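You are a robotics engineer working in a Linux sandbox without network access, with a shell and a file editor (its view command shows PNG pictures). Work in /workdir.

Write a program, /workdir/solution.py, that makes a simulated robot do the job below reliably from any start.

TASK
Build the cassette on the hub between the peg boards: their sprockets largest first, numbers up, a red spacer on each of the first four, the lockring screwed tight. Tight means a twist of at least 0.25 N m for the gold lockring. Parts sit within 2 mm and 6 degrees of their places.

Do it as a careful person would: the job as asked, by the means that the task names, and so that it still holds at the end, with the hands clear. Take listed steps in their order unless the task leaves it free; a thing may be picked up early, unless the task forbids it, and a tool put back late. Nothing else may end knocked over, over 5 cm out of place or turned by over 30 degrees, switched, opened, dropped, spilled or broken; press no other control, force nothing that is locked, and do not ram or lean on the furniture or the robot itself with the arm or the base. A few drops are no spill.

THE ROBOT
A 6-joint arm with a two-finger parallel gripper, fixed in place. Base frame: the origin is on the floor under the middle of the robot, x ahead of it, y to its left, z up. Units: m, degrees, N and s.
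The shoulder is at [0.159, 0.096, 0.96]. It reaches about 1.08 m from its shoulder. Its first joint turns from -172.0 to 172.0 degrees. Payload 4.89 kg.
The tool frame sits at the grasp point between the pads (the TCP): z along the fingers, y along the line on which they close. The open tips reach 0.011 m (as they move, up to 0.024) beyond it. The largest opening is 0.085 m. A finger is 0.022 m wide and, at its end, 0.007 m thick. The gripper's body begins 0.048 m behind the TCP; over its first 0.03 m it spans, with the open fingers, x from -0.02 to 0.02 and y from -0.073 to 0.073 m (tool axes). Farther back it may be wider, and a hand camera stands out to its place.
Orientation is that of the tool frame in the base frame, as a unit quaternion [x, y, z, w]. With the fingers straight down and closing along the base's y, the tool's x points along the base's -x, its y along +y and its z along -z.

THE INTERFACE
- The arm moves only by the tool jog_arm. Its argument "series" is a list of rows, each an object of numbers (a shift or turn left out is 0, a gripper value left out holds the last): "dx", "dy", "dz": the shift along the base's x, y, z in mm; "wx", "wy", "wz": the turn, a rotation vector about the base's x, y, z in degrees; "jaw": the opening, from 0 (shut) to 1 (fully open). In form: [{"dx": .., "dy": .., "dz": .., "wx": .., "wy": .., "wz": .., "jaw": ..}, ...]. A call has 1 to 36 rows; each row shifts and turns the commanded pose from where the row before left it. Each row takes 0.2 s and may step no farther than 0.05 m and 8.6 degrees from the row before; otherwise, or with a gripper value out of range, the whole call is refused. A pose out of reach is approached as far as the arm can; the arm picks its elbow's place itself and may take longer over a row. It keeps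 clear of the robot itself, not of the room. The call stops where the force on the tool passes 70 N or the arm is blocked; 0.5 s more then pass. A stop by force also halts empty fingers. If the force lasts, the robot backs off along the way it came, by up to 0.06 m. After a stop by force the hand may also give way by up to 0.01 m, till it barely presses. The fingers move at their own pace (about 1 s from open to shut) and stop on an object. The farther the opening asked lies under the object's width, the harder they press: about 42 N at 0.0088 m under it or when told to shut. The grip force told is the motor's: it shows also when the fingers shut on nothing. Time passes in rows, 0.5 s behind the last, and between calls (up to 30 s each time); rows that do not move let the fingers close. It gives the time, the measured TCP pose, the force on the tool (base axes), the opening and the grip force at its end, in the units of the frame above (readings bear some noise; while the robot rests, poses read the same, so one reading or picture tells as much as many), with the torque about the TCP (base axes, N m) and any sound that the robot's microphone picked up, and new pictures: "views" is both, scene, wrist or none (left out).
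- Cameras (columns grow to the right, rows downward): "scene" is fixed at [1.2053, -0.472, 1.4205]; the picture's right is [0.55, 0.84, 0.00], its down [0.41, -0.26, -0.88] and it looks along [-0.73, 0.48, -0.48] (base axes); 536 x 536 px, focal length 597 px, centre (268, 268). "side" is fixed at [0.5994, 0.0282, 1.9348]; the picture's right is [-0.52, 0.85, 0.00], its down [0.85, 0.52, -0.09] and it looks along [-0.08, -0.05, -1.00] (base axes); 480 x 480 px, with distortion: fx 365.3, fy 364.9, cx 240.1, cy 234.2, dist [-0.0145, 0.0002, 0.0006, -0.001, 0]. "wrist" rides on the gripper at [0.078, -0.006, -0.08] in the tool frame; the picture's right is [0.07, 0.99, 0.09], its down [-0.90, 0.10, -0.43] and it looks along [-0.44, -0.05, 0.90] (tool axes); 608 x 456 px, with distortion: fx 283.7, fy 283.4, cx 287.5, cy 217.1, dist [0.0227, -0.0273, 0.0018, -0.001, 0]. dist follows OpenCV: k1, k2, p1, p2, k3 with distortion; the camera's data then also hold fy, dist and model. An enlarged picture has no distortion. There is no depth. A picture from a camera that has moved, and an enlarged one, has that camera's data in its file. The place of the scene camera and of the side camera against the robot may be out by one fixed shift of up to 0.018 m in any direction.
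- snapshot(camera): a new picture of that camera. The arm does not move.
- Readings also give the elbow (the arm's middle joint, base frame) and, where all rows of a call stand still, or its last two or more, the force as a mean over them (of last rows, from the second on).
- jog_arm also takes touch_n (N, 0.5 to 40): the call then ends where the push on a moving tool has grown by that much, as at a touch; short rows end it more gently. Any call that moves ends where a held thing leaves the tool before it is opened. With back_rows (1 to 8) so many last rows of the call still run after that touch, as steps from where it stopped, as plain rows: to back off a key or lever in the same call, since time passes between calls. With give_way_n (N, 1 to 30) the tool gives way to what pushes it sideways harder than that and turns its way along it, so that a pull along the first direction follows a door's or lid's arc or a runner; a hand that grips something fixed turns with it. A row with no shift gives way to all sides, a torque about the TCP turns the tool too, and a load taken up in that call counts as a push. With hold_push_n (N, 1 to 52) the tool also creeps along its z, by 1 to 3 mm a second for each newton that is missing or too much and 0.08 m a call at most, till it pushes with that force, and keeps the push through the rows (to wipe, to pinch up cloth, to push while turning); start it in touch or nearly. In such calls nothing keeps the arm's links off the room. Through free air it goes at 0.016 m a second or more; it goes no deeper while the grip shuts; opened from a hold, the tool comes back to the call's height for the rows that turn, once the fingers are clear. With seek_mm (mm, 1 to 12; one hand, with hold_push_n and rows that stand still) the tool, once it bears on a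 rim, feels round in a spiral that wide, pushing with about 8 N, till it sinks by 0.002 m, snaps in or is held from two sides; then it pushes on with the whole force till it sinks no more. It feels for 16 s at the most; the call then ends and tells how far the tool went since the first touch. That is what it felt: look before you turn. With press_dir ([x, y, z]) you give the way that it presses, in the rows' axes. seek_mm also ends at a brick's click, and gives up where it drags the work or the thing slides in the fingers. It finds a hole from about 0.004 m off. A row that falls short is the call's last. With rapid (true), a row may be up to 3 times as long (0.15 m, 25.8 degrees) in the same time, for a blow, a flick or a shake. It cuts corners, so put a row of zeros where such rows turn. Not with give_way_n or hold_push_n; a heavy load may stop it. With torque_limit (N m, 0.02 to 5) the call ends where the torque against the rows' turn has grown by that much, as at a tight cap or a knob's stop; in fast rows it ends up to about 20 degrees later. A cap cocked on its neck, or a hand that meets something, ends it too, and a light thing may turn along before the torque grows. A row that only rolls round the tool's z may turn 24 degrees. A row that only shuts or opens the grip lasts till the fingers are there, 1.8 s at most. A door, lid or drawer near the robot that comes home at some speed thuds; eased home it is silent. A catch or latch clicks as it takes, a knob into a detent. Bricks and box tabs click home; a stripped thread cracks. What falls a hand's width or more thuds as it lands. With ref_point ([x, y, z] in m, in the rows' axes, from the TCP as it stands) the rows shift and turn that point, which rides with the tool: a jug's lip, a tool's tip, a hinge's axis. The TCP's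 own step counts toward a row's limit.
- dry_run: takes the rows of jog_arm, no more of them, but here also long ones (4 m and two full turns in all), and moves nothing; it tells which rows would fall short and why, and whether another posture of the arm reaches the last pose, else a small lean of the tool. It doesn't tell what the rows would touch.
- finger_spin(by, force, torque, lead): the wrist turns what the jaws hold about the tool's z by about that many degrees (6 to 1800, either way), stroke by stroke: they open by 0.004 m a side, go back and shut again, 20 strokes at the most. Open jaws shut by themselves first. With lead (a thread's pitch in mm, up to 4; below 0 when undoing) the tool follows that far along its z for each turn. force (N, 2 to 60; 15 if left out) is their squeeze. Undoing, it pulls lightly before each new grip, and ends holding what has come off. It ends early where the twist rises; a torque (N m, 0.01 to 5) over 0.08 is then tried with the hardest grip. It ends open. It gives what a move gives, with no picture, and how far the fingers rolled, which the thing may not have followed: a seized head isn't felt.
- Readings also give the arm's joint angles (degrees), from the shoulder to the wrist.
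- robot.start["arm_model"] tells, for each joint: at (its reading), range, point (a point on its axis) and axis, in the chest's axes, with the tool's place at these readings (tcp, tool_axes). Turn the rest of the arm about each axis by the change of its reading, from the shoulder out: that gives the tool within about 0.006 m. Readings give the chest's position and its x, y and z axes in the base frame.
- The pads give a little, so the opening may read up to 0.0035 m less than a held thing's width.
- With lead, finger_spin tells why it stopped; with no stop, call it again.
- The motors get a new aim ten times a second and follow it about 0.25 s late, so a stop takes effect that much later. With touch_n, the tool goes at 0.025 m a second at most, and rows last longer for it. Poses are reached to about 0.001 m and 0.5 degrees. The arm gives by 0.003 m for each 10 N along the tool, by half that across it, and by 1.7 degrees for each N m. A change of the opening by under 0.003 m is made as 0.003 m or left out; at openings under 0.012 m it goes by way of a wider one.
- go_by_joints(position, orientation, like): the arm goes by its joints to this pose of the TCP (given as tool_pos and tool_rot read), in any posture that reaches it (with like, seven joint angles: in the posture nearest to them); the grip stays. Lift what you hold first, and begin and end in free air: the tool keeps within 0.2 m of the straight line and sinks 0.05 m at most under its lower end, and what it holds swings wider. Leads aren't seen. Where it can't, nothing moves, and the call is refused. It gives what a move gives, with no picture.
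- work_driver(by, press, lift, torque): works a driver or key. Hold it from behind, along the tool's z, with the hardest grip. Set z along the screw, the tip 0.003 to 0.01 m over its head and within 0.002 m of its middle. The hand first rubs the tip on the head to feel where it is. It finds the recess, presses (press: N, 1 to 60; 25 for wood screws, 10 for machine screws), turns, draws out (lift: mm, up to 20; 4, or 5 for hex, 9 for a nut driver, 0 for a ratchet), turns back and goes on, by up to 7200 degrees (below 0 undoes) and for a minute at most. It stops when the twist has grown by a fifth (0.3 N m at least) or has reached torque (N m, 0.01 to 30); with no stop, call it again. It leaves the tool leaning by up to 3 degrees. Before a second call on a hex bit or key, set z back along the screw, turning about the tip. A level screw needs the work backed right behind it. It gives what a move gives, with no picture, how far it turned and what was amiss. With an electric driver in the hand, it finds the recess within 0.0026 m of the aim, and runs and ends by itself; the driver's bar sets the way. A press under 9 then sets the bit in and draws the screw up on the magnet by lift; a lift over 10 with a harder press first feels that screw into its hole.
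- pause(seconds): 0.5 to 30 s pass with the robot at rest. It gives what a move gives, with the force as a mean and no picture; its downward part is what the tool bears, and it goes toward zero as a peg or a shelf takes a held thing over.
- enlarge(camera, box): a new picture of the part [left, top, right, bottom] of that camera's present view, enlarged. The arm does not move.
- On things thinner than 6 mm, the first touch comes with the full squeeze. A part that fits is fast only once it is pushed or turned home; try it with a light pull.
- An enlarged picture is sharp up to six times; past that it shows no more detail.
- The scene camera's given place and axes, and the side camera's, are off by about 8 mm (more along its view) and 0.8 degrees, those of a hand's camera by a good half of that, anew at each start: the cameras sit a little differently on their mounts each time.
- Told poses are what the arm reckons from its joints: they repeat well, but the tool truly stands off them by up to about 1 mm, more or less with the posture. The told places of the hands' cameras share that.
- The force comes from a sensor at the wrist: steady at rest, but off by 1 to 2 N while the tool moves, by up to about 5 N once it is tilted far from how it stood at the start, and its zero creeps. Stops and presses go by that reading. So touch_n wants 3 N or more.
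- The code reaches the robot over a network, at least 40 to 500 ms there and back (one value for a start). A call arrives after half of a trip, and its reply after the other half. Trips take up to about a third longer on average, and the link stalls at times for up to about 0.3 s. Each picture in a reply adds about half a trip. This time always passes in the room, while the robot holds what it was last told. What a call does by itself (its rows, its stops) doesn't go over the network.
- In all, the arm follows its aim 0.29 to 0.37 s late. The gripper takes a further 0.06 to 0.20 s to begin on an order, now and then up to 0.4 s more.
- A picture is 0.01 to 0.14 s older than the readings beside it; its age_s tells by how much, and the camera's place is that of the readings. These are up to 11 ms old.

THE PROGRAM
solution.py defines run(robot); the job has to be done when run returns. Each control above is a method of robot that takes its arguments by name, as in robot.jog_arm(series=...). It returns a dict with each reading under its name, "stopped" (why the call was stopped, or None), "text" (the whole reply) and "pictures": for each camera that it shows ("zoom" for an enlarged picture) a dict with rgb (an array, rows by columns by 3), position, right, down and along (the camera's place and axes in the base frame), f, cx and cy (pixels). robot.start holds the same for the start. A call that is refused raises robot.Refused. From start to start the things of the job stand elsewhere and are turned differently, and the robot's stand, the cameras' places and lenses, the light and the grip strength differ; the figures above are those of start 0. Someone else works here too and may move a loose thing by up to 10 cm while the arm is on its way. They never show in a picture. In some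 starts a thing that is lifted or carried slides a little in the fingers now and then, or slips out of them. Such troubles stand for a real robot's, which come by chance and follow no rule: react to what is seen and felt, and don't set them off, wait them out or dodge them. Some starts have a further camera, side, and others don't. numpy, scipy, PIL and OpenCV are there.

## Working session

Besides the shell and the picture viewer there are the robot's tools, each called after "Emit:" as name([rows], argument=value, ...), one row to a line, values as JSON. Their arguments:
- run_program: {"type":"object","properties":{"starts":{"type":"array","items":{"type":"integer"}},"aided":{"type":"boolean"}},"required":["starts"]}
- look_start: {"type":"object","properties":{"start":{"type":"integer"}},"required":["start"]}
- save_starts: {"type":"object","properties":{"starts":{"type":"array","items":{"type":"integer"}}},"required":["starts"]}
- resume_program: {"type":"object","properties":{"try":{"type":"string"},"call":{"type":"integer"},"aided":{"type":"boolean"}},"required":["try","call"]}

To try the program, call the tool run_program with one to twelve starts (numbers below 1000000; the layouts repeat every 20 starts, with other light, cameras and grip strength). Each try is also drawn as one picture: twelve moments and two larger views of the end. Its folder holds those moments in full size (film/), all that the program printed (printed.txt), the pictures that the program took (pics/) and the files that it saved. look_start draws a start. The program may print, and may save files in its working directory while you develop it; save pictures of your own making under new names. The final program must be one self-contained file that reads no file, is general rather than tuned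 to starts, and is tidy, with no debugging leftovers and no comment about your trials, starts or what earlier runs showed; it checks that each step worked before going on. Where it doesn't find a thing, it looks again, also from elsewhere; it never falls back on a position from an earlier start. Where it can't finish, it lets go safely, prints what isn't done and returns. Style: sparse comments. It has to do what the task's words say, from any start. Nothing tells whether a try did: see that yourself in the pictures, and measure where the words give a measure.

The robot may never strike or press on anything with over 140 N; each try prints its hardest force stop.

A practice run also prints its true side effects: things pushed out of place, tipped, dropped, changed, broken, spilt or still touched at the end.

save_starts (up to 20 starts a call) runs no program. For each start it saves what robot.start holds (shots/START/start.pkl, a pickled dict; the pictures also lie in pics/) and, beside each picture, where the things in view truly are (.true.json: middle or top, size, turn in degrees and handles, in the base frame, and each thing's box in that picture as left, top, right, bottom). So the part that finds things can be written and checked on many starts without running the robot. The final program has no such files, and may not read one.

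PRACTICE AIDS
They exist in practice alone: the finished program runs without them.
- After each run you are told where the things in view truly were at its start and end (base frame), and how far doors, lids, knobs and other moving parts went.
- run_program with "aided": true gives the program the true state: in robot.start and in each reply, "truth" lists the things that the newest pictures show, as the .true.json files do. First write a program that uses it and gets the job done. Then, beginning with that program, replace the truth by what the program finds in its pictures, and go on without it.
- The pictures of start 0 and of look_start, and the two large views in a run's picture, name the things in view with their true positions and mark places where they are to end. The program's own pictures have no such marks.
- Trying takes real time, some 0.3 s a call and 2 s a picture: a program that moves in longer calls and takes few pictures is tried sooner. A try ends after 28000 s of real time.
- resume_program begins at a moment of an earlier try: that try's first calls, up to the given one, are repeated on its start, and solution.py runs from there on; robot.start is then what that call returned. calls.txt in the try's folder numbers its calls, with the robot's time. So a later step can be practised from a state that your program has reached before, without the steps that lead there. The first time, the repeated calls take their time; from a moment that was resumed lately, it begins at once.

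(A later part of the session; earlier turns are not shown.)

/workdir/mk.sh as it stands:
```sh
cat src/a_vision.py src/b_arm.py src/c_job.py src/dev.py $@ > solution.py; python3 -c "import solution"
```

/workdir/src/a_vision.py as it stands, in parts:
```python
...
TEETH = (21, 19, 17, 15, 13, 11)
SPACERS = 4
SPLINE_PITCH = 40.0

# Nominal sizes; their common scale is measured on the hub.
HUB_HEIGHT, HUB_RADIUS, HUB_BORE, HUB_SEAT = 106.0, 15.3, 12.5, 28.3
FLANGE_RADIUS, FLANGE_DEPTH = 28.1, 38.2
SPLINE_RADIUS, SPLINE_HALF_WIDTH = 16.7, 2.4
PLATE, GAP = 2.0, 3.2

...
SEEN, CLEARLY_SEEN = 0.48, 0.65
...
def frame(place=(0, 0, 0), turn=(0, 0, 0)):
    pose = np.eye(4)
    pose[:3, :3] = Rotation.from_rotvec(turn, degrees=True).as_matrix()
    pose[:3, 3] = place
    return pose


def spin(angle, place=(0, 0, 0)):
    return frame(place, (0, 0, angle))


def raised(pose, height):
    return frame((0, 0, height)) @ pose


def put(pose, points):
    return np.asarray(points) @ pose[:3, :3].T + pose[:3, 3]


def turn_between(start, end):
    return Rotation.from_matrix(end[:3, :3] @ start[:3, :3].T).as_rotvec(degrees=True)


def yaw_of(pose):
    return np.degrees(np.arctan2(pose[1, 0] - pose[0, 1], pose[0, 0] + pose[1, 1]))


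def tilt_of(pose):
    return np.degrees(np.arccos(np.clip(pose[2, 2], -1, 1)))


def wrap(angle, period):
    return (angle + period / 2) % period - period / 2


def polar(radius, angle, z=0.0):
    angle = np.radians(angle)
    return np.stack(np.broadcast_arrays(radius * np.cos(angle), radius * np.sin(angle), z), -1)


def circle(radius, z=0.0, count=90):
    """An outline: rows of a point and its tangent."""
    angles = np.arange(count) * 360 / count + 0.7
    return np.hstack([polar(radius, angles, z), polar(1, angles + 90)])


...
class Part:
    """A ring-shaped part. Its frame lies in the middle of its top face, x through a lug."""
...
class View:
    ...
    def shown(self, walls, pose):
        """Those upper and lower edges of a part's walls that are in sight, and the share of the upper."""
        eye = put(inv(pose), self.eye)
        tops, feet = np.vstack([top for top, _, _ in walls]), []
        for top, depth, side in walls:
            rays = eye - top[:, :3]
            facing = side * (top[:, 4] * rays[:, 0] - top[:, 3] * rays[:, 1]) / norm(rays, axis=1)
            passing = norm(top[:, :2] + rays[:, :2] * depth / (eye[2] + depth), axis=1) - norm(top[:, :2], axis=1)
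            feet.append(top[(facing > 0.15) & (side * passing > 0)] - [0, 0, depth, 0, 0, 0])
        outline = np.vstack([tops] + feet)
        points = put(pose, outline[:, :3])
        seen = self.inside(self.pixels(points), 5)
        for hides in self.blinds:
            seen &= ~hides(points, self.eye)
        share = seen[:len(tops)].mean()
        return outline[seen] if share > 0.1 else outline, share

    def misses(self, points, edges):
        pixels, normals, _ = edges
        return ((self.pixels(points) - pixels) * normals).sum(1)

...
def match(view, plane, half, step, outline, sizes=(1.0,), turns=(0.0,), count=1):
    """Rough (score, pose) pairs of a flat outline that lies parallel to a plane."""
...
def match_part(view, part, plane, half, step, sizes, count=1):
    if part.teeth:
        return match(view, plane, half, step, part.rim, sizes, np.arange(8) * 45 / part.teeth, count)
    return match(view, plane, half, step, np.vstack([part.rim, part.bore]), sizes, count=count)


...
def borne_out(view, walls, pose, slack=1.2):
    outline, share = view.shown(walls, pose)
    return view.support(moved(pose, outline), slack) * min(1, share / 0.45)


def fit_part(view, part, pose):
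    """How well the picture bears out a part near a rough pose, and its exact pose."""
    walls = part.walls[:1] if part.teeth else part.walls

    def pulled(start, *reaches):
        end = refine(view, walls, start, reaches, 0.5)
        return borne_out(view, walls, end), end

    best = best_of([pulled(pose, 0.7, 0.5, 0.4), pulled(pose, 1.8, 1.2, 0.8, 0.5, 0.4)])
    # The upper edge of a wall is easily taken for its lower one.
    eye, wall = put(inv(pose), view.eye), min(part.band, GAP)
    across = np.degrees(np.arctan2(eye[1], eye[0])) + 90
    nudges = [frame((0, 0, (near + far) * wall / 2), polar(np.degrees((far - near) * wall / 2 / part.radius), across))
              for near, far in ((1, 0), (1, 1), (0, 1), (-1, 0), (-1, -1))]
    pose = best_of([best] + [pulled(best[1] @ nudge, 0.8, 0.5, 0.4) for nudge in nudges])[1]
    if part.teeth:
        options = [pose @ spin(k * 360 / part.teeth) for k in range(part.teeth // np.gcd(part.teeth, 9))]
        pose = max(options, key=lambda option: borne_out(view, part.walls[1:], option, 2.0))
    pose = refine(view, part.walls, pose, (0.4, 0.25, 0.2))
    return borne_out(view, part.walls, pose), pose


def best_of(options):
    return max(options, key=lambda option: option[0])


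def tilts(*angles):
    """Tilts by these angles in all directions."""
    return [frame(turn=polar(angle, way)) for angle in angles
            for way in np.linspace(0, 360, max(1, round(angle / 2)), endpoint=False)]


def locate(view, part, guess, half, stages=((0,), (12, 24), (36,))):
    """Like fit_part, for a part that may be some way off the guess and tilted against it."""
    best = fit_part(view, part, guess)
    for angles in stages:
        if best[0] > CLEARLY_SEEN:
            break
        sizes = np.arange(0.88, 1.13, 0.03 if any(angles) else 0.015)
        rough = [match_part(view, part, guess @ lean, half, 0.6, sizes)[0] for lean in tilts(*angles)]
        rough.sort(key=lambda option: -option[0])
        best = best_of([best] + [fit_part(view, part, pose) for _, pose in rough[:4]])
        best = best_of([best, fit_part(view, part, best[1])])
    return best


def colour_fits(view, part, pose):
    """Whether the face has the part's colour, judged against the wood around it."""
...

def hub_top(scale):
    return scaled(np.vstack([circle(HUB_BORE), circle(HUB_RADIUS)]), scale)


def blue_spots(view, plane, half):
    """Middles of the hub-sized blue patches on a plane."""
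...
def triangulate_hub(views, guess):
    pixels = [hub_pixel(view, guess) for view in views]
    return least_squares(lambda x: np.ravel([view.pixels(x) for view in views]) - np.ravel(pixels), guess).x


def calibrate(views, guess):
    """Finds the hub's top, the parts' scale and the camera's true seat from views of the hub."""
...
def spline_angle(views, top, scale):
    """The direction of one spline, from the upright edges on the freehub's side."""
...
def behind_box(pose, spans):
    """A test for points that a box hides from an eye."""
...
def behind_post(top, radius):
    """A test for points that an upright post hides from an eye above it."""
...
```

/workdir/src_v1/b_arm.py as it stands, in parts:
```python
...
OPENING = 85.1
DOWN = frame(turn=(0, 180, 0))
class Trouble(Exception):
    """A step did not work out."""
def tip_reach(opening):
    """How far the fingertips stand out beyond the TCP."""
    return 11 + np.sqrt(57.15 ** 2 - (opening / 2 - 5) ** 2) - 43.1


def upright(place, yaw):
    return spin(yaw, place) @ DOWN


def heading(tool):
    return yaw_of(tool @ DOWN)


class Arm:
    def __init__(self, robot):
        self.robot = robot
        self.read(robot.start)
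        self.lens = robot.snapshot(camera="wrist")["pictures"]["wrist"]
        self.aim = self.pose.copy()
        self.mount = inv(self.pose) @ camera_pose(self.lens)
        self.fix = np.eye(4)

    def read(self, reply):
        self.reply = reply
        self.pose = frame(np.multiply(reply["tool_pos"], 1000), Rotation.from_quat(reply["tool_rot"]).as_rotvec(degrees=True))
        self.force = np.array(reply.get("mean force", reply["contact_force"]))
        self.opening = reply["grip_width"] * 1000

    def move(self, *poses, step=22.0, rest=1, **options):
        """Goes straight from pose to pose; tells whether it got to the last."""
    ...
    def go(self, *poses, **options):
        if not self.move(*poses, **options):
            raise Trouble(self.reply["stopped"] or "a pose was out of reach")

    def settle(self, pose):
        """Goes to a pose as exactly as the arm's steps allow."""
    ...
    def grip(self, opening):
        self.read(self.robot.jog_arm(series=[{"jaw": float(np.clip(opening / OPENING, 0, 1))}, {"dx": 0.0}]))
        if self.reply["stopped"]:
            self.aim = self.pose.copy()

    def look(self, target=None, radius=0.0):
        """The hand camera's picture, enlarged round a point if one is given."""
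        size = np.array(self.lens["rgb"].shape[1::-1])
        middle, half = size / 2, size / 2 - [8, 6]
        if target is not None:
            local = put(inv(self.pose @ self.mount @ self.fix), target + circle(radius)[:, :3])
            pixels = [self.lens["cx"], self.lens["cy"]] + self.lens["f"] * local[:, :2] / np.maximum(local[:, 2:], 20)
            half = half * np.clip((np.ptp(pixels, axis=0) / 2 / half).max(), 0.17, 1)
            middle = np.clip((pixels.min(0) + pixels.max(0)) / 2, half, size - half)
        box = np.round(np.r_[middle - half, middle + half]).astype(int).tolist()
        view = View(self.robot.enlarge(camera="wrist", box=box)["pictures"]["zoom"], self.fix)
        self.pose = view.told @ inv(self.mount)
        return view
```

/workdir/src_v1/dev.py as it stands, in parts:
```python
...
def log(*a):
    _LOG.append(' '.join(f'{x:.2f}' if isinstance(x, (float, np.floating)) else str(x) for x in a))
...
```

```bash
cd /workdir && python3 - <<'E'
s=open('src/a_vision.py').read()
s=s.replace('''            feet.append(top[(facing > 0.15) & (side * passing > 0)] - [0, 0, depth, 0, 0, 0])
''','''            apart = facing * depth * self.focal / norm(eye) > 3
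            feet.append(top[apart & (side * passing > 0)] - [0, 0, depth, 0, 0, 0])
''')
s=s.replace('''        pose = max(options, key=lambda option: borne_out(view, part.walls[1:], option, 2.0))
''','''        scores = [borne_out(view, part.walls[1:], option, 2.0) for option in options]
        pose = options[np.argmax(scores) if max(scores) > scores[0] + 0.02 else 0]
''')
s=s.replace('''def hub_top(scale):''','''def has_lugs(view, part, pose):
    """Whether a sprocket's bore shows the flanks of its lugs, which a plain cog lacks."""
    radial = abs((part.bore[:, :2] * part.bore[:, 3:5]).sum(1)) > 0.7 * norm(part.bore[:, :2], axis=1)
    log('  lugs', borne_out(view, [(part.bore[radial], 0, -1)], pose))
    return borne_out(view, [(part.bore[radial], 0, -1)], pose) > 0.3


def hub_top(scale):''')
open('src/a_vision.py','w').write(s)

s=open('src/b_arm.py').read()
s=s.replace('''def upright(place, yaw):''','''def hand_boxes(opening):
    """One side of the hand as spans in the tool frame: finger, links, body, wrist and camera."""
    inner, tip = opening / 2, tip_reach(opening)
    return [((-11, 11), (inner, inner + 8), (tip - 38, tip)),
            ((-20, 20), (inner - 4, inner + 26), (-48, tip - 38)),
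            ((-20, 20), (0, 73), (-78, -48)),
            ((-40, 40), (0, 45), (-150, -78)),
            ((55, 100), (0, 28), (-110, -68))]


def hand_points(opening):
    grids = [np.meshgrid(*[np.linspace(*span, 7) for span in box]) for box in hand_boxes(opening)]
    points = np.vstack([np.stack(grid, -1).reshape(-1, 3) for grid in grids])
    return np.vstack([points, points * [1, -1, 1]])


def backed(tool, distance):
    return tool @ frame((0, 0, -distance))


def upright(place, yaw):''')
s=s.replace('''        self.fix = np.eye(4)
''','''        self.fix = np.eye(4)
        self.blinds = []
''')
s=s.replace('''        self.pose = view.told @ inv(self.mount)
''','''        self.pose = view.told @ inv(self.mount)
        view.blinds = self.blinds + [behind_box(self.pose @ spin(side), box)
                                     for side in (0, 180) for box in hand_boxes(self.opening)[:2]]
''')
s=s.replace('''    def look(self, target''','''    def twist(self, torque):
        """Screws on what is between the fingers; tells why that stopped, if it did."""
        self.read(self.robot.finger_spin(by=1800, force=30, torque=torque, lead=THREAD_PITCH))
        self.aim = self.pose.copy()
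        log(' spin', self.reply['text'][self.reply['text'].find('fingers rolled'):].replace('\\n', ' | '), self.pose[:3, 3], self.reply['joint angles'][-1])
        return self.reply["stopped"]

    def wrist_turn(self, tool):
        """Roughly how far the last joint stands from the middle of its range at a pose."""
        bearings = [np.degrees(np.arctan2(pose[1, 3], pose[0, 3])) for pose in (tool, self.pose)]
        return wrap(heading(tool) - self.reply["joint angles"][0] - bearings[0] + bearings[1], 360)

    def look(self, target''')
open('src/b_arm.py','w').write(s)
s=open('src/a_vision.py').read()
s=s.replace('SPLINE_PITCH = 40.0\n','SPLINE_PITCH = 40.0\nTHREAD_PITCH = 1.0\nTIGHTENING_TORQUE = 0.45\n')
open('src/a_vision.py','w').write(s)
E
cat > src/c_job.py <<'E'


# --------------------------------------------------------------------- job

BOARD_SPOTS = ((0, -190), (0, 190), (-60, 0))
WIDER_SPOTS = ((-130, -230), (-130, 230), (30, 0), (-30, -340), (-70, 320))


class Lost(Trouble):
    """A thing is nowhere to be seen."""


def apart(one, other):
    return norm(one[:2, 3] - other[:2, 3])


def touching(points, posts):
    """How many points lie inside upright posts given as (pose of the top, radius, height)."""
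    count = 0
    for top, radius, height in posts:
        offsets = points - top[:3, 3]
        count += np.sum((norm(offsets[:, :2], axis=1) < radius) & (offsets[:, 2] < 0) & (offsets[:, 2] > -height))
    return count


class Job:
    def __init__(self, robot):
        self.arm = Arm(robot)
        self.hub = self.held = self.origin = None
        self.waiting, self.stack, self.homes, self.misses = [], [], [], []
        self.tight = False

    # ---- the hub

    def find_hub(self):
        arm = self.arm
        bench = arm.reply["chest position"][2] * 1000 - 80
        for yaw in (0, -30, 30, -15, 15, -50, 50):
            arm.go(upright(polar(440, yaw, bench + 350), yaw))
            options = []
            for spot in blue_spots(arm.look(), spin(yaw, polar(620, yaw, bench + 45)), 380):
                top = frame((*spot[:2], bench + HUB_HEIGHT))
                options += match(arm.look(top[:3, 3], 70), top, 45, 0.6, hub_top(1), np.arange(0.85, 1.16, 0.03))
                log('blue', yaw, spot, options[-1][0], options[-1][1][:3, 3])
                options[-1] = options[-1][0], spot
            if options and best_of(options)[0] > 0.3 and self.measure_hub(best_of(options)[1]):
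                return
        raise Lost("the hub was not found")

    def measure_hub(self, spot):
        arm = self.arm
        eye = (DOWN @ arm.mount)[:3, 3]
        arm.move(upright(spot + [0, 0, 270] - eye, 0))
        score, flange = match(arm.look(spot, 75), frame(spot + [0, 0, 23]), 45, 0.7, circle(FLANGE_RADIUS),
                              np.arange(0.9, 1.16, 0.02))[0]
        if score < 0.5:
            return False
        first = guess = np.r_[flange[:2, 3], spot[2] + 23 + FLANGE_DEPTH]

        def view_from(pose, radius):
            arm.go(pose, rest=2)
            return arm.look(guess - [0, 0, 12], radius)

        views = [view_from(upright(guess + offset, 0), 48) for offset in ([0, 0, 170] - eye, [0, 0, 130])]
        guess = triangulate_hub(views, guess)
        if norm(guess - first) > 35:
            return False
        for turn, lean in ((0, (0, 0)), (80, (0, 0)), (0, (22, 0)), (0, (0, -18)), (0, (-22, 0)), (-80, (0, 0))):
            above = upright((0, 0, 58 if any(lean) else 45), 0)
            views.append(view_from(spin(turn, guess) @ frame(turn=(*lean, 0)) @ above, 38))
        support, fix, top, scale = calibrate(views, guess)
        log('hub', score, support, fix[:3, 3], top, 'guess', first - top, guess - top, f'{scale:.4f}')
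        if support < 0.45:
            arm.go(upright(guess + [0, 0, 150], 0))
            return False
        arm.fix, arm.blinds, self.scale = fix, [behind_post(top, 16.3 * scale)], scale
        self.hub = spin(spline_angle(views, top, scale) + SPLINE_PITCH / 2, top)
        log('spline', yaw_of(self.hub), [float(spline_angle([v], top, scale)) for v in views[2:]])
        self.bench = self.floor = top[2] - HUB_HEIGHT * scale
        self.level = top[2] - HUB_SEAT * scale
        self.cruise = top[2] + 55
        return True

    def on_hub(self, pose):
        return apart(pose, self.hub) < 20 and pose[2, 3] > self.level - 10

    def seat_of(self, part):
        return frame((*self.hub[:2, 3], self.level + (part.band if part.kind == "lockring" else part.height)))

    def is_seated(self, part):
        offset = part.pose[:3, 3] - self.seat_of(part)[:3, 3]
        if self.on_hub(part.pose): log(' seat', offset, tilt_of(part.pose), wrap(yaw_of(part.pose) - yaw_of(self.hub), 40))
        return norm(offset[:2]) < 1.5 and abs(offset[2]) < 1.3 and tilt_of(part.pose) < 3

    # ---- finding parts

    def travel(self, goal, feel=False):
        """Backs out, crosses above everything and goes in; to a new place it feels its way."""
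        arm = self.arm
        height = max(self.cruise, min(goal[2, 3], arm.aim[2, 3]))
        start, end = [backed(pose, max(0, height - pose[2, 3]) / -pose[2, 2]) for pose in (arm.aim, goal)]
        turn = wrap(heading(end) - heading(start), 360)
        turn += 360 * round((arm.wrist_turn(end) - arm.wrist_turn(start) - turn) / 360)
        halfway = upright((start + end)[:3, 3] / 2, heading(start) + turn / 2)
        way = [start, halfway, end, goal] if abs(turn) > 100 else [start, end, goal]
        arm.go(*way, rest=2, **({"touch_n": 10} if feel else {}))

    def is_new_place(self, pose):
        return all(apart(pose, known) > 12 for known in self.homes + [self.hub]) or tilt_of(pose) > 5

    def recognise(self, part, guess, half):
        """Looks closely at a place and notes the part's pose if it is there."""
        view = self.arm.look(guess[:3, 3], part.radius + half + 2)
        support, pose = locate(view, part, guess, half)
        log(part.name, 'seen', support, pose[:3, 3], 'off', pose[:3, 3] - guess[:3, 3], 'tilt', tilt_of(pose), 'yaw', yaw_of(pose), colour_fits(view, part, pose))
        if support < SEEN or pose[2, 3] < self.bench - 8:
            return False
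        if not (has_lugs if part.teeth else colour_fits)(view, part, pose) and not (part.teeth and self.on_hub(pose)):
            return False
        part.pose = pose
        return True

    def scan(self, parts, place, half, angles=(0,)):
        """Looks from high up for those parts whose pose is not known."""
        wanted = {part.name: part for part in parts if part.pose is None}.values()
        if not wanted:
            return
        middle = frame((*place, self.bench + 25))
        self.arm.grip(OPENING)
        self.travel(middle @ upright((-50, 0, 250), 0) if norm(place) < 800 else
                    upright((*(place * 750 / norm(place)), self.bench + 275), 0))
        view = self.arm.look(middle[:3, 3], half)
        sightings = [(score, pose, part.name) for part in wanted for lean in tilts(*angles)
                     for score, pose in match_part(view, part, middle @ lean, 1.25 * half, 0.9, np.arange(0.93, 1.13, 0.027), 5)
                     if score > 0.3 and colour_fits(view, part, pose)]
        sightings.sort(key=lambda sighting: -sighting[0])
        log('sightings', [(n[:3], round(s, 2), *np.round(p[:3, 3]).astype(int).tolist()) for s, p, n in sightings[:10]])
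        taken, tried = [], []
        for score, rough, name in sightings:
            part = next((part for part in parts if part.name == name and part.pose is None), None)
            ruled_out = taken + [pose for pose, other in tried if other == name]
            if part is None or any(apart(rough, pose) < 20 for pose in ruled_out):
                continue
            if len(tried) == 4 or (len(parts) > 1 and score < 0.42):
                break
            if self.recognise(part, rough, 10):
                taken.append(part.pose)
            else:
                tried.append((rough, name))

    def confirm(self, part):
        """Whether the part is seen from close above its last known place, from one side or another."""
        for turn in (0, 50, -50) if self.on_hub(part.pose) else (0, 50):
            self.travel(upright((*part.pose[:2, 3], self.cruise), turn), self.is_new_place(part.pose))
            if self.recognise(part, part.pose, 18):
                return True
        return False

    def find(self, part):
        if part.pose is not None and self.confirm(part):
            return
        centre = self.hub[:2, 3]
        searches = [(self.arm.pose[:2, 3], 100, angles) for angles in ((0,), (14, 28, 42))]
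        searches += [(centre + spot, 185, (0,)) for spot in BOARD_SPOTS + WIDER_SPOTS]
        searches += [(centre + spot, 185, (14, 28)) for spot in BOARD_SPOTS]
        for search in searches:
            part.pose = None
            self.scan([part], *search)
            if part.pose is not None and self.confirm(part):
                return
        part.pose = self.seat_of(part)
        if not self.confirm(part):
            raise Lost(f"the {part.name} was not found")

    # ---- picking

    def grasp(self, part):
        """The tool pose and width that take a part by its rim, clear of what stands around."""
        pose, width, turns = part.pose, 2 * part.radius, np.arange(0, 360, 15) - yaw_of(part.pose)
        if part.teeth:
            # The toothed rim bears on the pads like a twelve-sided ring.
            width, turns = 2 * (part.radius - 0.65) * np.cos(np.radians(15)), np.arange(15, 360, 30)
        full = part.band - 2 if part.kind == "lockring" else part.band + 4
        options = []
        for turn in turns:
            for lean in (0, -10, 10, -20, 20, -32, 32):
                for depth in np.arange(full, 1.9, -1):
                    tool = pose @ spin(turn) @ frame(turn=(0, lean, 0)) @ upright((0, 0, tip_reach(width) - depth), 0)
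                    cost = abs(heading(tool)) / 8 + abs(lean) + 2 * max(0, tilt_of(tool @ DOWN) - 12) + 4 * (full - depth)
                    cost += 25 * sum(apart(tool, miss) < 12 and norm(turn_between(tool, miss)) < 25 for miss in self.misses)
                    if abs(self.arm.wrist_turn(tool)) < 160:
                        options.append((cost, tool, depth))

        underside = put(pose, circle(part.radius, -part.height)[:, :3])[:, 2].min()
        ground = np.clip(underside, self.bench - 2, self.bench + BOARD * self.scale) - 0.4
        hub = [(self.hub, SPLINE_RADIUS + 1, 110), (raised(self.hub, -FLANGE_DEPTH + 3), FLANGE_RADIUS + 3, 70)]
        hub += [(other.pose, other.radius + 3, 14) for other in self.stack if other.teeth]
        loose = [(raised(home, 2), 19, 60) for home in self.homes if apart(home, pose) > 8 and home[2, 3] > self.bench + 20]
        loose += [(other.pose, other.radius + 2, 18) for other in self.waiting[1:] if other.pose is not None]
        hand = np.vstack([hand_points(width), hand_points(min(width + 9, OPENING))])
        swept = np.vstack([hand - [0, 0, back] for back in (0, 7, 35, 70)])
        best = np.inf, None, None
        for cost, tool, depth in sorted(options, key=lambda option: option[0]):
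            if cost < best[0]:
                cost += 60 * max(0, ground - put(tool, hand)[:, 2].min())
            if cost < best[0]:
                cost += 20 * np.sqrt(touching(put(tool, hand), loose))
            if cost < best[0]:
                cost += 100 * np.sqrt(touching(put(tool, swept), hub))
            if cost < best[0]:
                best = cost, tool, depth
        _, tool, depth = best
        log(' grasp', best[0], 'depth', depth, 'heading', heading(tool), 'tilt', tilt_of(tool @ DOWN), 'ground', ground - self.bench)
        return tool, width, depth < full

    def straddle(self, tool, width, centre):
        """Lowers the open fingers round the part. With little room, one goes first and nudges it along."""
        arm = self.arm
        room = arm.opening - width
        if room > 6.5:
            way = [backed(tool, 10), tool]
        else:
            pad = frame((0, arm.opening / 2, centre[2]))
            way = [tool @ frame((0, gap - room / 2, -back)) @ pad @ frame(turn=(lean, 0, 0)) @ inv(pad)
                   for gap, back, lean in ((1.6, 10, 6), (1.6, 0, 6), (-0.8, 0, 6), (-2, 0, 2), (room / 2 - 2, 0, 0))]
        arm.settle(way[0])
        arm.move(*way[1:], step=2 if room > 6.5 else 0.8, touch_n=6)
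        log(' at', (inv(tool) @ arm.pose)[:3, 3], arm.force, 'room', room)
        return -(inv(tool) @ arm.pose)[2, 3]

    def pick(self, part):
        arm = self.arm
        before = part.pose
        tool, width, shallow = self.grasp(part)
        self.misses.append(tool)
        arm.grip(width + 9)
        self.travel(backed(tool, 14), self.is_new_place(before) or shallow)
        if not self.recognise(part, before, 5) or norm(part.pose - before) > 4 or norm(turn_between(before, part.pose)) > 6:
            self.misses.pop()
            raise Trouble(f"the {part.name} has moved")
        held = inv(tool) @ before
        tool = backed(part.pose @ inv(held), -1.2 * shallow)
        short = self.straddle(tool, width, held[:3, 3])
        if tip_reach(width) - held[2, 3] + 1.2 * shallow - short < 1.5:
            raise Trouble(f"a finger landed on something beside the {part.name}")
        arm.grip(0)
        log(' shut', arm.opening, 'expect', width, arm.force, arm.reply['grasp_force'])
        if abs(arm.opening - width) > 4:
            raise Trouble(f"the fingers missed the {part.name}")
        self.held, self.origin = frame((0, 0, max(0, short - 1.2 * shallow))) @ held, arm.pose
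        if self.on_hub(part.pose):
            level = spin(yaw_of(part.pose), (*self.hub[:2, 3], part.pose[2, 3] + 2)) @ inv(self.held)
            arm.go(level, raised(level, max(0, self.hub[2, 3] - part.pose[2, 3]) + 12), step=1.5, touch_n=15)
        else:
            arm.go(backed(arm.aim, 12), step=4, rest=0)
        self.misses.pop()

    def check_grip(self, part):
        """Measures anew how the part sits in the fingers."""
        arm = self.arm
        view = arm.look((arm.pose @ self.held)[:3, 3], part.radius + 10)
        support, pose = locate(view, part, arm.pose @ self.held, 12)
        new = inv(arm.pose) @ pose
        log(' hand', support, new[:3, 3] - self.held[:3, 3], turn_between(self.held, new), 'w', arm.opening, 'vs hub', pose[:3, 3] - self.hub[:3, 3], tilt_of(pose), 'F', arm.force)
        if support < SEEN:
            raise Trouble(f"the {part.name} is not seen in the fingers")
        self.held, part.pose = inv(arm.pose) @ pose, pose

    def let_go(self):
        self.arm.grip(self.arm.opening + 9)
        self.held = None

    def free_hand(self, part):
        """After a mishap: puts down what is still held, or notes that it fell."""
        arm = self.arm
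        if self.held is None:
            if arm.reply["grasp_force"] > 5:
                arm.grip(max(arm.opening, 2 * part.radius) + 9)
            return
        arm.grip(0)
        if arm.opening < 1.5 * part.radius:
            self.held = None
            part.pose = self.seat_of(part) if apart(arm.pose, self.hub) < 45 else None
            return
        self.travel(backed(self.origin, 20), feel=True)
        arm.move(self.origin, step=2, touch_n=4)
        part.pose = arm.pose @ self.held
        self.let_go()

    # ---- placing

    def tool_for(self, part, height, back=0.0, dip=0.0):
        """The tool pose that holds the part's underside over the hub, set back and with its near edge dipped."""
        yaw = yaw_of(DOWN @ self.held)
        if part.teeth:
            yaw -= wrap(yaw - yaw_of(self.hub), SPLINE_PITCH)
        underside = frame(self.hub[:3, 3] + [-back, 0, height], (0, -dip, 0))
        return underside @ spin(yaw, (0, 0, part.height)) @ inv(self.held)

    def lowest(self, part):
        """How low the held part's underside can go before it, or a fingertip, meets the stack."""
        tips = put(self.tool_for(part, 0), hand_points(self.arm.opening)[:343 * 1] * [1, 1, 1])[:, 2].min()
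        points = put(self.tool_for(part, 0), hand_points(self.arm.opening))
        tips = points[norm(points[:, :2] - self.hub[:2, 3], axis=1) < 55, 2].min()
        return max(self.seat_of(part)[2, 3] - part.height - self.hub[2, 3], self.floor - tips) + 0.8

    def thread_on(self, part):
        """Starts the held part on the hub. A thin sprocket is hooked on by its near edge first."""
        arm = self.arm
        self.travel(self.tool_for(part, 16))
        for _ in range(5):
            self.check_grip(part)
            depth = max(-3.7 if part.kind == "spacer" else -3, self.lowest(part))
            path = [(max(4, depth + 2), 0, 0), (depth, 0, 0)]
            if part.teeth and part.height == part.band and depth < -1.5:
                path[:1] = (5, 2, 6), (0.3, 2, 6), (0.3, -0.7, 6), (-1.5, -0.5, 3)
            way = [self.tool_for(part, *point) for point in path]
            arm.settle(way[0])
            arm.move(*way[1:], step=1, rest=2, touch_n=8)
            self.check_grip(part)
            under = put(part.pose, (0, 0, -part.height)) - self.hub[:3, 3]
            if under[2] < depth + 1.3 and norm(under[:2]) < 1.5 and tilt_of(part.pose) < 5:
                return under[2]
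            arm.go(raised(arm.aim, 8), step=2, rest=2)
        raise Trouble(f"the {part.name} does not go onto the hub")

    def place(self, part):
        arm = self.arm
        height = self.thread_on(part)
        yaw = yaw_of(part.pose) - (wrap(yaw_of(part.pose) - yaw_of(self.hub), SPLINE_PITCH) if part.teeth else 0)
        tool = spin(yaw, (*self.hub[:2, 3], part.pose[2, 3])) @ inv(self.held)
        goal = raised(tool, min(0, self.lowest(part) - height))
        arm.move(tool, goal, step=1.5, touch_n=5)
        log(' down', self.lowest(part), arm.pose[:3, 3] - goal[:3, 3], arm.force)
        self.let_go()
        part.pose = self.seat_of(part) @ spin(yaw)

    def screw_down(self, part):
        arm = self.arm
        width = 2 * part.radius
        tool = upright((*self.hub[:2, 3], part.pose[2, 3] + tip_reach(width) - part.band + 3), 0)
        arm.grip(width + 9)
        self.travel(backed(tool, 14))
        if self.straddle(tool, width, None) > 2:
            raise Trouble("a finger landed on the lockring")
        arm.grip(0)
        arm.move(backed(arm.aim, -2), step=0.7, touch_n=4)
        for _ in range(4):
            stop = arm.twist(TIGHTENING_TORQUE)
            if stop:
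                self.tight = "torque asked" in stop
                break

    def install(self, part):
        """Looks where the part is and does what is still missing, until it is seen in its place."""
        self.misses = []
        for _ in range(10):
            try:
                self.find(part)
                if self.is_seated(part) and (self.tight or part.kind != "lockring"):
                    return
                above = part.pose[2, 3] - self.seat_of(part)[2, 3]
                if part.kind == "lockring" and apart(part.pose, self.hub) < 2 and above < 5 and tilt_of(part.pose) < 5:
                    self.screw_down(part)
                else:
                    self.pick(part)
                    self.place(part)
            except Lost:
                raise
            except Trouble as trouble:
                log('TROUBLE', trouble, self.arm.pose[:3, 3] - self.hub[:3, 3], self.arm.opening)
                self.free_hand(part)
        raise Trouble(f"the {part.name} could not be put in its place")

    def build(self):
        self.find_hub()
        for k, teeth in enumerate(TEETH):
            self.waiting.append(Part("sprocket", self.scale, teeth))
            if k < SPACERS:
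                self.waiting.append(Part("spacer", self.scale))
        self.waiting.append(Part("lockring", self.scale))
        for spot in BOARD_SPOTS:
            self.scan(self.waiting, self.hub[:2, 3] + spot, 185)
        self.homes = [part.pose for part in self.waiting if part.pose is not None]
        log('inventory', len(self.homes))
        while self.waiting:
            part = self.waiting[0]
            self.install(part)
            log('DONE', part.name)
            self.stack.append(self.waiting.pop(0))
            self.level += part.height
            if part.teeth:
                self.floor = self.level

    def withdraw(self):
        if self.hub is not None:
            self.travel(upright(self.hub[:3, 3] + [-60, 0, 170], 0))


def run(robot):
    job = Job(robot)
    try:
        job.build()
        print("The cassette is built and its lockring is tight.")
    except (Trouble, robot.Refused) as trouble:
        print(f"Not done: {trouble}. Still to fit:", ", ".join(part.name for part in job.waiting) or "everything")
    try:
        job.withdraw()
    except (Trouble, robot.Refused) as trouble:
        print(f"The hand could not be withdrawn: {trouble}.")
E
sed -i '/hand_points(self.arm.opening)\[:343/d' src/c_job.py
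sed -i 's/^PLATE, GAP = 2.0, 3.2/PLATE, GAP, BOARD = 2.0, 3.2, 12.0/; s/sizes = np.arange(0.88, 1.13, 0.03 if any(angles) else 0.015)/sizes = np.arange(0.91, 1.2, 0.03 if any(angles) else 0.015)/' src/a_vision.py
sh mk.sh
cat > lg.py <<'E'
import sys,re,glob
import numpy as np
def arr(s): return np.array(s.split(),float)
for d in sorted(sum([glob.glob(f'runs/{a}*') for a in sys.argv[1:]],[]),key=lambda d:(d[:8],int(d.split('start')[-1].split('_')[0]))):
    try: L=open(d+'/log.txt').read().split('\n')
    except FileNotFoundError: print(d,'no log'); continue
    out=[];view=None;n=0;seats=[];sup=[];t=0;name=''
    for l in L:
        m=re.match(r'\s+#view (\d+) t=([\d.]+)',l)
        if m: view=m.group(1);t=m.group(2); continue
        A=re.findall(r'\[([-\d. e+]*)\]',l)
        if l.startswith('hub'): s=l.split()[-1]
        elif l.startswith('inventory') and l!='inventory 11': out.append(l)
        elif l.startswith('DONE'): n+=1
        elif l.startswith((' hand')):
            sup.append(float(l.split()[1]))
            if np.abs(arr(A[0])).max()>1.6 or np.abs(arr(A[1])[:2]).max()>2.5: out.append(f'#{n} v{view} slid {arr(A[0]).round(1)} {arr(A[1]).round(0)}')
        elif l.startswith(' seat'):
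            o=arr(A[0]); tl=float(l.split(']')[1].split()[0])
            if (abs(o[2])>1.3 or tl>3 or np.hypot(*o[:2])>1.5):
                if not(n==10 and 1<o[2]<4 and tl<3): out.append(f'#{n} v{view} unseated {l[6:]}')
            else: seats.append(o[2])
        elif l.startswith(('TROUBLE','CRASH','DROP','FLIP')): out.append(f'#{n} v{view} '+l.replace('; the commanded pose is now the measured one','')[:150])
        elif 'NOTE' in l and 'as much as was asked' not in l and 'torque asked' not in l and 'left the tool' not in l: out.append(f'#{n} v{view} '+l.strip()[:120])
    print(d[5:],'s',s,'done',n,'t',t,'seat z %.1f..%.1f'%(min(seats or [0]),max(seats or [0])),'hand>=',min(sup or [0]),open(d+'/printed.txt').read().strip()[:70].replace('The cassette is built and its lockring is tight.','OK'))
    for o in out[:14]: print('    ',o)
E
```

```text
(no output)
```

Emit:
run_program(starts=[3,5,7,1])

```text
start 3: the program ran to its end; ended at 724 s after 291 calls; force stops 0; side effects: none; picture: runs/008_start3/film.png
truly, at the start (base frame, m): twenty-one tooth sprocket middle [0.555, 0.046, 0.925], turned 102.0 degrees; red cassette spacer middle [0.447, -0.034, 0.899], turned -98.0 degrees; nineteen tooth sprocket middle [0.569, -0.517, 0.925], turned -105.0 degrees; red cassette spacer middle [0.445, -0.103, 0.899], turned 101.0 degrees; seventeen tooth sprocket middle [0.549, -0.083, 0.899], turned -82.0 degrees; red cassette spacer middle [0.474, -0.545, 0.899], turned -67.0 degrees; fifteen tooth sprocket middle [0.54, -0.398, 0.899], turned -83.0 degrees; red cassette spacer middle [0.455, -0.468, 0.899], turned -103.0 degrees; thirteen tooth sprocket middle [0.45, 0.045, 0.899], turned -81.0 degrees; eleven tooth sprocket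 middle [0.436, -0.389, 0.9], turned 109.0 degrees; gold lockring middle [0.405, -0.241, 0.886], turned -112.0 degrees; rim gauge arm middle [0.747, 0.027, 1.016], turned to 60.0 degrees (shut 0.0, open 60.0); rim gauge feeler middle [0.808, 0.06, 1.017], slid to -0.0 (shut 0.0, open 0.006); bare wheel middle [0.882, 0.115, 1.217], turned to -0.0 degrees (shut 0.0, open 360.0); peg board middle [0.498, -0.027, 0.903], turned -91.0 degrees; greasy cog middle [0.696, -0.12, 0.884], turned 179.0 degrees
truly, at the end (base frame, m): twenty-one tooth sprocket middle [0.522, -0.276, 0.952], turned 108.0 degrees; red cassette spacer middle [0.522, -0.276, 0.965], turned -101.0 degrees; nineteen tooth sprocket middle [0.522, -0.276, 0.957], turned -91.0 degrees; red cassette spacer middle [0.522, -0.276, 0.97], turned 103.0 degrees; seventeen tooth sprocket middle [0.522, -0.276, 0.963], turned -92.0 degrees; red cassette spacer middle [0.522, -0.276, 0.96], turned -68.0 degrees; fifteen tooth sprocket middle [0.522, -0.276, 0.968], turned -92.0 degrees; red cassette spacer middle [0.522, -0.276, 0.955], turned -105.0 degrees; thirteen tooth sprocket middle [0.522, -0.276, 0.973], turned -92.0 degrees; eleven tooth sprocket middle [0.522, -0.276, 0.976], turned 108.0 degrees; gold lockring middle [0.522, -0.276, 0.98], turned 140.0 degrees; peg board middle [0.505, -0.458, 0.903], turned -77.0 degrees; greasy chain middle [0.69, -0.35, 0.885], turned 179.0 degrees; greasy cog middle [0.693, -0.22, 0.883], turned -161.0 degrees; peg board middle [0.498, -0.027, 0.903], turned -91.0 degrees; greasy cog middle [0.696, -0.12, 0.884], turned 179.0 degrees
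truly, parts that move: rim gauge arm turns from 0 (shut) to 60 (open) degrees: 60 at the start, 60 to 60 on the way, 60 at the end; rim gauge feeler slides from 0 (shut) to 6 (open) mm: -0 at the start, -0 to -0 on the way, -0 at the end; bare wheel turns from 0 (shut) to 360 (open) degrees: -0 at the start, -0 to -0 on the way, -0 at the end; spares top drawer slides from 0 (shut) to 420 (open) mm: 0 at the start, 0 to 0 on the way, 0 at the end; spares fourth drawer slides from 0 (shut) to 420 (open) mm: 44.1 at the start, 44.1 to 44.1 on the way, 44.1 at the end
The cassette is built and its lockring is tight.

start 5: the program ran to its end; ended at 121 s after 57 calls; force stops 0; side effects: cassette cog21 is still touched; picture: runs/008_start5/film.png
truly, at the start (base frame, m): twenty-one tooth sprocket middle [0.797, -0.444, 0.937], turned -89.0 degrees; red cassette spacer middle [0.627, 0.004, 0.912], turned 90.0 degrees; nineteen tooth sprocket middle [0.718, 0.161, 0.937], turned -112.0 degrees; red cassette spacer middle [0.694, -0.424, 0.912], turned -81.0 degrees; seventeen tooth sprocket middle [0.73, 0.037, 0.911], turned -98.0 degrees; red cassette spacer middle [0.714, -0.269, 0.912], turned -113.0 degrees; fifteen tooth sprocket middle [0.818, -0.314, 0.911], turned 108.0 degrees; red cassette spacer middle [0.708, -0.344, 0.912], turned -87.0 degrees; thirteen tooth sprocket middle [0.618, 0.154, 0.911], turned -89.0 degrees; eleven tooth sprocket middle [0.625, 0.079, 0.913], turned -93.0 degrees; gold lockring middle [0.659, -0.111, 0.898], turned 110.0 degrees
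truly, at the end (base frame, m): twenty-one tooth sprocket middle [0.675, -0.118, 1.156], turned -105.0 degrees; red cassette spacer middle [0.627, 0.004, 0.912], turned 90.0 degrees; nineteen tooth sprocket middle [0.718, 0.161, 0.937], turned -112.0 degrees; red cassette spacer middle [0.694, -0.425, 0.912], turned -81.0 degrees; seventeen tooth sprocket middle [0.73, 0.037, 0.911], turned -98.0 degrees; red cassette spacer middle [0.715, -0.27, 0.912], turned -113.0 degrees; fifteen tooth sprocket middle [0.819, -0.316, 0.911], turned 108.0 degrees; red cassette spacer middle [0.709, -0.346, 0.912], turned -87.0 degrees; thirteen tooth sprocket middle [0.618, 0.154, 0.911], turned -89.0 degrees; eleven tooth sprocket middle [0.625, 0.079, 0.913], turned -93.0 degrees; gold lockring middle [0.659, -0.111, 0.898], turned 110.0 degrees; peg board middle [0.674, 0.086, 0.915], turned -85.0 degrees; greasy cog middle [0.893, -0.031, 0.895], turned -151.0 degrees; greasy chain middle [0.914, -0.16, 0.897], turned -171.0 degrees; peg board middle [0.756, -0.36, 0.915], turned -98.0 degrees; greasy cog middle [0.877, 0.067, 0.895], turned -171.0 degrees
truly, parts that move: rim gauge arm turns from 0 (shut) to 60 (open) degrees: 60 at the start, 60 to 60 on the way, 60 at the end; hub bearing slides from 0 (shut) to 8 (open) mm: 0 at the start, 0 to 0 on the way, 0 at the end
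Not done: a pose was out of reach. Still to fit: 21T sprocket, spacer, 19T sprocket, spacer, 17T sprocket, spacer, 15T sprocket, spacer, 13T sprocket, 11T sprocket, lockring

start 7: the program ran to its end; ended at 685 s after 260 calls; force stops 0; side effects: none; picture: runs/008_start7/film.png
truly, at the start (base frame, m): twenty-one tooth sprocket middle [0.667, -0.322, 0.92], turned 118.0 degrees; red cassette spacer middle [0.453, 0.127, 0.893], turned -87.0 degrees; nineteen tooth sprocket middle [0.52, 0.253, 0.92], turned 93.0 degrees; red cassette spacer middle [0.49, 0.053, 0.893], turned -65.0 degrees; seventeen tooth sprocket middle [0.625, -0.2, 0.893], turned -49.0 degrees; red cassette spacer middle [0.515, -0.203, 0.893], turned 96.0 degrees; fifteen tooth sprocket middle [0.571, 0.13, 0.893], turned -59.0 degrees; red cassette spacer middle [0.536, -0.278, 0.893], turned 101.0 degrees; thirteen tooth sprocket middle [0.42, 0.207, 0.893], turned 128.0 degrees; eleven tooth sprocket middle [0.562, -0.356, 0.894], turned -68.0 degrees; gold lockring middle [0.46, -0.075, 0.879], turned 119.0 degrees; rim gauge arm middle [0.694, 0.305, 1.009], turned to 60.0 degrees (shut 0.0, open 60.0); peg board middle [0.504, 0.156, 0.897], turned -64.0 degrees; bare wheel middle [0.801, 0.425, 1.21], turned to -0.0 degrees (shut 0.0, open 360.0)
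truly, at the end (base frame, m): twenty-one tooth sprocket middle [0.555, -0.047, 0.949], turned 124.0 degrees; red cassette spacer middle [0.554, -0.046, 0.963], turned -87.0 degrees; nineteen tooth sprocket middle [0.554, -0.047, 0.955], turned 124.0 degrees; red cassette spacer middle [0.555, -0.046, 0.968], turned -66.0 degrees; seventeen tooth sprocket middle [0.555, -0.046, 0.96], turned -36.0 degrees; red cassette spacer middle [0.555, -0.047, 0.952], turned 96.0 degrees; fifteen tooth sprocket middle [0.555, -0.046, 0.965], turned -37.0 degrees; red cassette spacer middle [0.554, -0.046, 0.957], turned 104.0 degrees; thirteen tooth sprocket middle [0.554, -0.046, 0.971], turned 124.0 degrees; eleven tooth sprocket middle [0.555, -0.047, 0.974], turned -76.0 degrees; gold lockring middle [0.555, -0.046, 0.979], turned -114.0 degrees; peg board middle [0.504, 0.156, 0.897], turned -65.0 degrees; greasy cog middle [0.706, 0.052, 0.876], turned -146.0 degrees; greasy chain middle [0.736, -0.075, 0.878], turned -166.0 degrees; peg board middle [0.592, -0.267, 0.897], turned -72.0 degrees; greasy cog middle [0.682, 0.149, 0.876], turned -166.0 degrees
truly, parts that move: rim gauge arm turns from 0 (shut) to 60 (open) degrees: 60 at the start, 60 to 60 on the way, 60 at the end; bare wheel turns from 0 (shut) to 360 (open) degrees: -0 at the start, -0 to -0 on the way, -0 at the end; hub bearing slides from 0 (shut) to 7 (open) mm: 0 at the start, 0 to 0 on the way, 0 at the end; spares top drawer slides from 0 (shut) to 420 (open) mm: 0 at the start, 0 to 0 on the way, 0 at the end
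The cassette is built and its lockring is tight.

start 1: the program ran to its end; ended at 978 s after 310 calls; force stops 0; side effects: none; picture: runs/008_start1/film.png
truly, at the start (base frame, m): twenty-one tooth sprocket middle [0.686, -0.038, 0.928], turned 77.0 degrees; red cassette spacer middle [0.504, -0.632, 0.902], turned 76.0 degrees; nineteen tooth sprocket middle [0.612, -0.64, 0.928], turned 80.0 degrees; red cassette spacer middle [0.557, -0.195, 0.902], turned -86.0 degrees; seventeen tooth sprocket middle [0.63, -0.509, 0.901], turned 103.0 degrees; red cassette spacer middle [0.522, -0.472, 0.902], turned -110.0 degrees; fifteen tooth sprocket middle [0.669, -0.17, 0.901], turned 93.0 degrees; red cassette spacer middle [0.517, -0.544, 0.902], turned -99.0 degrees; thirteen tooth sprocket middle [0.574, -0.032, 0.901], turned -94.0 degrees; eleven tooth sprocket middle [0.566, -0.114, 0.903], turned -94.0 degrees; gold lockring middle [0.516, -0.335, 0.887], turned 176.0 degrees
truly, at the end (base frame, m): twenty-one tooth sprocket middle [0.63, -0.315, 0.958], turned 25.0 degrees; red cassette spacer middle [0.63, -0.315, 0.96], turned 75.0 degrees; nineteen tooth sprocket middle [0.63, -0.315, 0.963], turned 65.0 degrees; red cassette spacer middle [0.63, -0.315, 0.976], turned -106.0 degrees; seventeen tooth sprocket middle [0.63, -0.315, 0.968], turned 105.0 degrees; red cassette spacer middle [0.63, -0.315, 0.971], turned -105.0 degrees; fifteen tooth sprocket middle [0.63, -0.315, 0.974], turned 24.0 degrees; red cassette spacer middle [0.63, -0.315, 0.966], turned -99.0 degrees; thirteen tooth sprocket middle [0.63, -0.315, 0.979], turned -96.0 degrees; eleven tooth sprocket middle [0.63, -0.315, 0.983], turned -96.0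 degrees; gold lockring middle [0.63, -0.315, 0.987], turned 130.0 degrees; peg board middle [0.622, -0.115, 0.905], turned -96.0 degrees; greasy cog middle [0.805, -0.272, 0.884], turned 14.0 degrees; greasy chain middle [0.792, -0.402, 0.886], turned -6.0 degrees; peg board middle [0.568, -0.558, 0.905], turned -96.0 degrees; greasy cog middle [0.815, -0.173, 0.884], turned 174.0 degrees
truly, parts that move: rim gauge arm turns from 0 (shut) to 60 (open) degrees: 60 at the start, 60 to 60 on the way, 60 at the end; spares top drawer slides from 0 (shut) to 420 (open) mm: 0 at the start, 0 to 0 on the way, 0 at the end; hub bearing slides from 0 (shut) to 7 (open) mm: 0 at the start, 0 to 0 on the way, 0 at the end
The cassette is built and its lockring is tight.
```

```bash
cd /workdir && python3 lg.py 008; grep -hE "^blue|^hub" runs/008*/log.txt; grep -v "#view" runs/008_start5/log.txt | tail -16 | cut -c1-230; grep -h "room [0-6]\." -A2 runs/008*/log.txt
```

```text
008_start1 s 1.0135 done 11 t 974.6 seat z -0.3..0.4 hand>= 0.65 OK
     #0 v30 TROUBLE stopped in row 22: the held thing left the tool [ 0.41 -0.1  23.34] 61.20
008_start3 s 0.9576 done 11 t 720.9 seat z -0.7..0.1 hand>= 0.65 OK
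008_start5 s 0.9698 done 0 t 101.2 seat z 0.0..0.0 hand>= 0 Not done: a pose was out of reach. Still to fit: 21T sprocket, spacer,
     #0 v25 NOTE 94.70 out of reach, approached as far as the arm can: row 3 (row 3: joint 3 at its end (1 is at the shoulder); shor
     #0 v25 TROUBLE a pose was out of reach [  61.5  -325.06   54.64] 85.10
     #0 v27 NOTE 113.80 out of reach, approached as far as the arm can: row 5 (row 5: joint 3 at its end (1 is at the shoulder); sho
     #0 v27 TROUBLE a pose was out of reach [  62.   -327.76   45.04] 79.40
     #0 v27 NOTE 116.30 out of reach, approached as far as the arm can: row 2 (row 2: joint 3 at its end (1 is at the shoulder); sho
008_start7 s 1.0105 done 11 t 681.1 seat z -0.2..0.6 hand>= 0.7 OK
     #10 v80 unseated [0.09 0.06 4.29] 0.27 -3.94
blue 0 [ 612.83 -301.49  925.1 ] 0.92 [ 629.16 -318.53  976.11]
blue 0 [ 952.13 -213.03  925.1 ] 0.26 [ 944.72 -183.17  954.15]
hub 0.98 0.77 [-0.44  0.26 -0.32] [ 629.69 -314.7   984.96] guess [-2.2   1.97  1.34] [-1.14  1.38 -1.82] 1.0135
blue 0 [ 515.72 -262.18  925.  ] 0.94 [ 534.17 -291.31  954.12]
blue 0 [ 851.11 -151.31  925.  ] 0.28 [ 840.76 -121.35  954.12]
hub 0.98 0.75 [ 1.13 -0.91 -7.14] [ 522.45 -276.04  978.88] guess [ 4.11 -1.67  7.32] [ 3.49 -1.1  -5.99] 0.9576
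blue 0 [ 743.15 -120.85  924.9 ] 0.82 [ 756.16 -123.44  985.9 ]
hub 0.98 0.80 [-2.62 -5.67  6.59] [ 735.2  -117.24  992.36] guess [ 2.43  0.48 -6.26] [2.99 0.53 9.08] 0.9698
blue 0 [544.56 -45.02 924.9 ] 0.90 [557.96 -45.8  975.93]
hub 0.98 0.78 [-2.31 -1.   -0.33] [554.69 -46.18 976.8 ] guess [2.25 1.16 9.3 ] [1.68 1.31 1.16] 1.0105
inventory 11
21T sprocket seen 0.81 [ 796.99 -442.88  938.65] off [ 0.03 -0.56  0.51] tilt 0.29 yaw 31.51 True
  lugs 0.77
 grasp 1.69 depth 5.94 heading -13.49 tilt 0.29 ground 11.24
   NOTE 94.70 out of reach, approached as far as the arm can: row 3 (row 3: joint 3 at its end (1 is at the shoulder); short by 0.002 m and 3.0 degrees)
TROUBLE a pose was out of reach [  61.5  -325.06   54.64] 85.10
21T sprocket seen 0.81 [ 797.07 -443.27  938.75] off [ 0.08 -0.39  0.1 ] tilt 0.28 yaw 31.52 True
  lugs 0.75
 grasp 2.06 depth 5.94 heading 16.52 tilt 0.28 ground 11.24
21T sprocket seen 0.72 [ 797.44 -443.32  938.6 ] off [ 0.37 -0.05 -0.15] tilt 0.28 yaw 31.52 True
  lugs 0.50
 at [-0.02 -2.48  0.96] [0.2 0.4 0.2] room 5.45
 shut 79.40 expect 79.65 [0.18 0.52 0.34] 31.90
   NOTE 113.80 out of reach, approached as far as the arm can: row 5 (row 5: joint 3 at its end (1 is at the shoulder); short by 0.01 m and 0.0 degrees)
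TROUBLE a pose was out of reach [  62.   -327.76   45.04] 79.40
   NOTE 116.30 out of reach, approached as far as the arm can: row 2 (row 2: joint 3 at its end (1 is at the shoulder); short by 0.004 m and 0.0 degrees)
 at [ 0.02 -2.26  0.55] [0.1 0.3 0.5] room 1.80
 shut 82.80 expect 83.30 [-0.12  0.28  0.92] 30.90
   NOTE 144.80 stopped in row 22: the held thing left the tool; the commanded pose is now the measured one
--
 at [ 0.15 -3.16  0.15] [-0.4  0.9  0.6] room 1.80
 shut 83.20 expect 83.30 [-0.57  1.02  0.85] 31.60
   #view 45 t=404.4
--
 at [ 0.67 -0.05  0.37] [-0.7  0.2 -0.2] room 6.67
 shut 78.30 expect 78.63 [-0.73 -0.1  -0.26] 30.40
   #view 29 t=125.4
--
 at [-0.02 -2.48  0.96] [0.2 0.4 0.2] room 5.45
 shut 79.40 expect 79.65 [0.18 0.52 0.34] 31.90
   NOTE 113.80 out of reach, approached as far as the arm can: row 5 (row 5: joint 3 at its end (1 is at the shoulder); short by 0.01 m and 0.0 degrees)
--
 at [-0.04 -1.75  0.24] [0.2 0.7 1.1] room 2.15
 shut 82.80 expect 83.05 [0.33 0.67 1.46] 31.40
   #view 26 t=100.9
```

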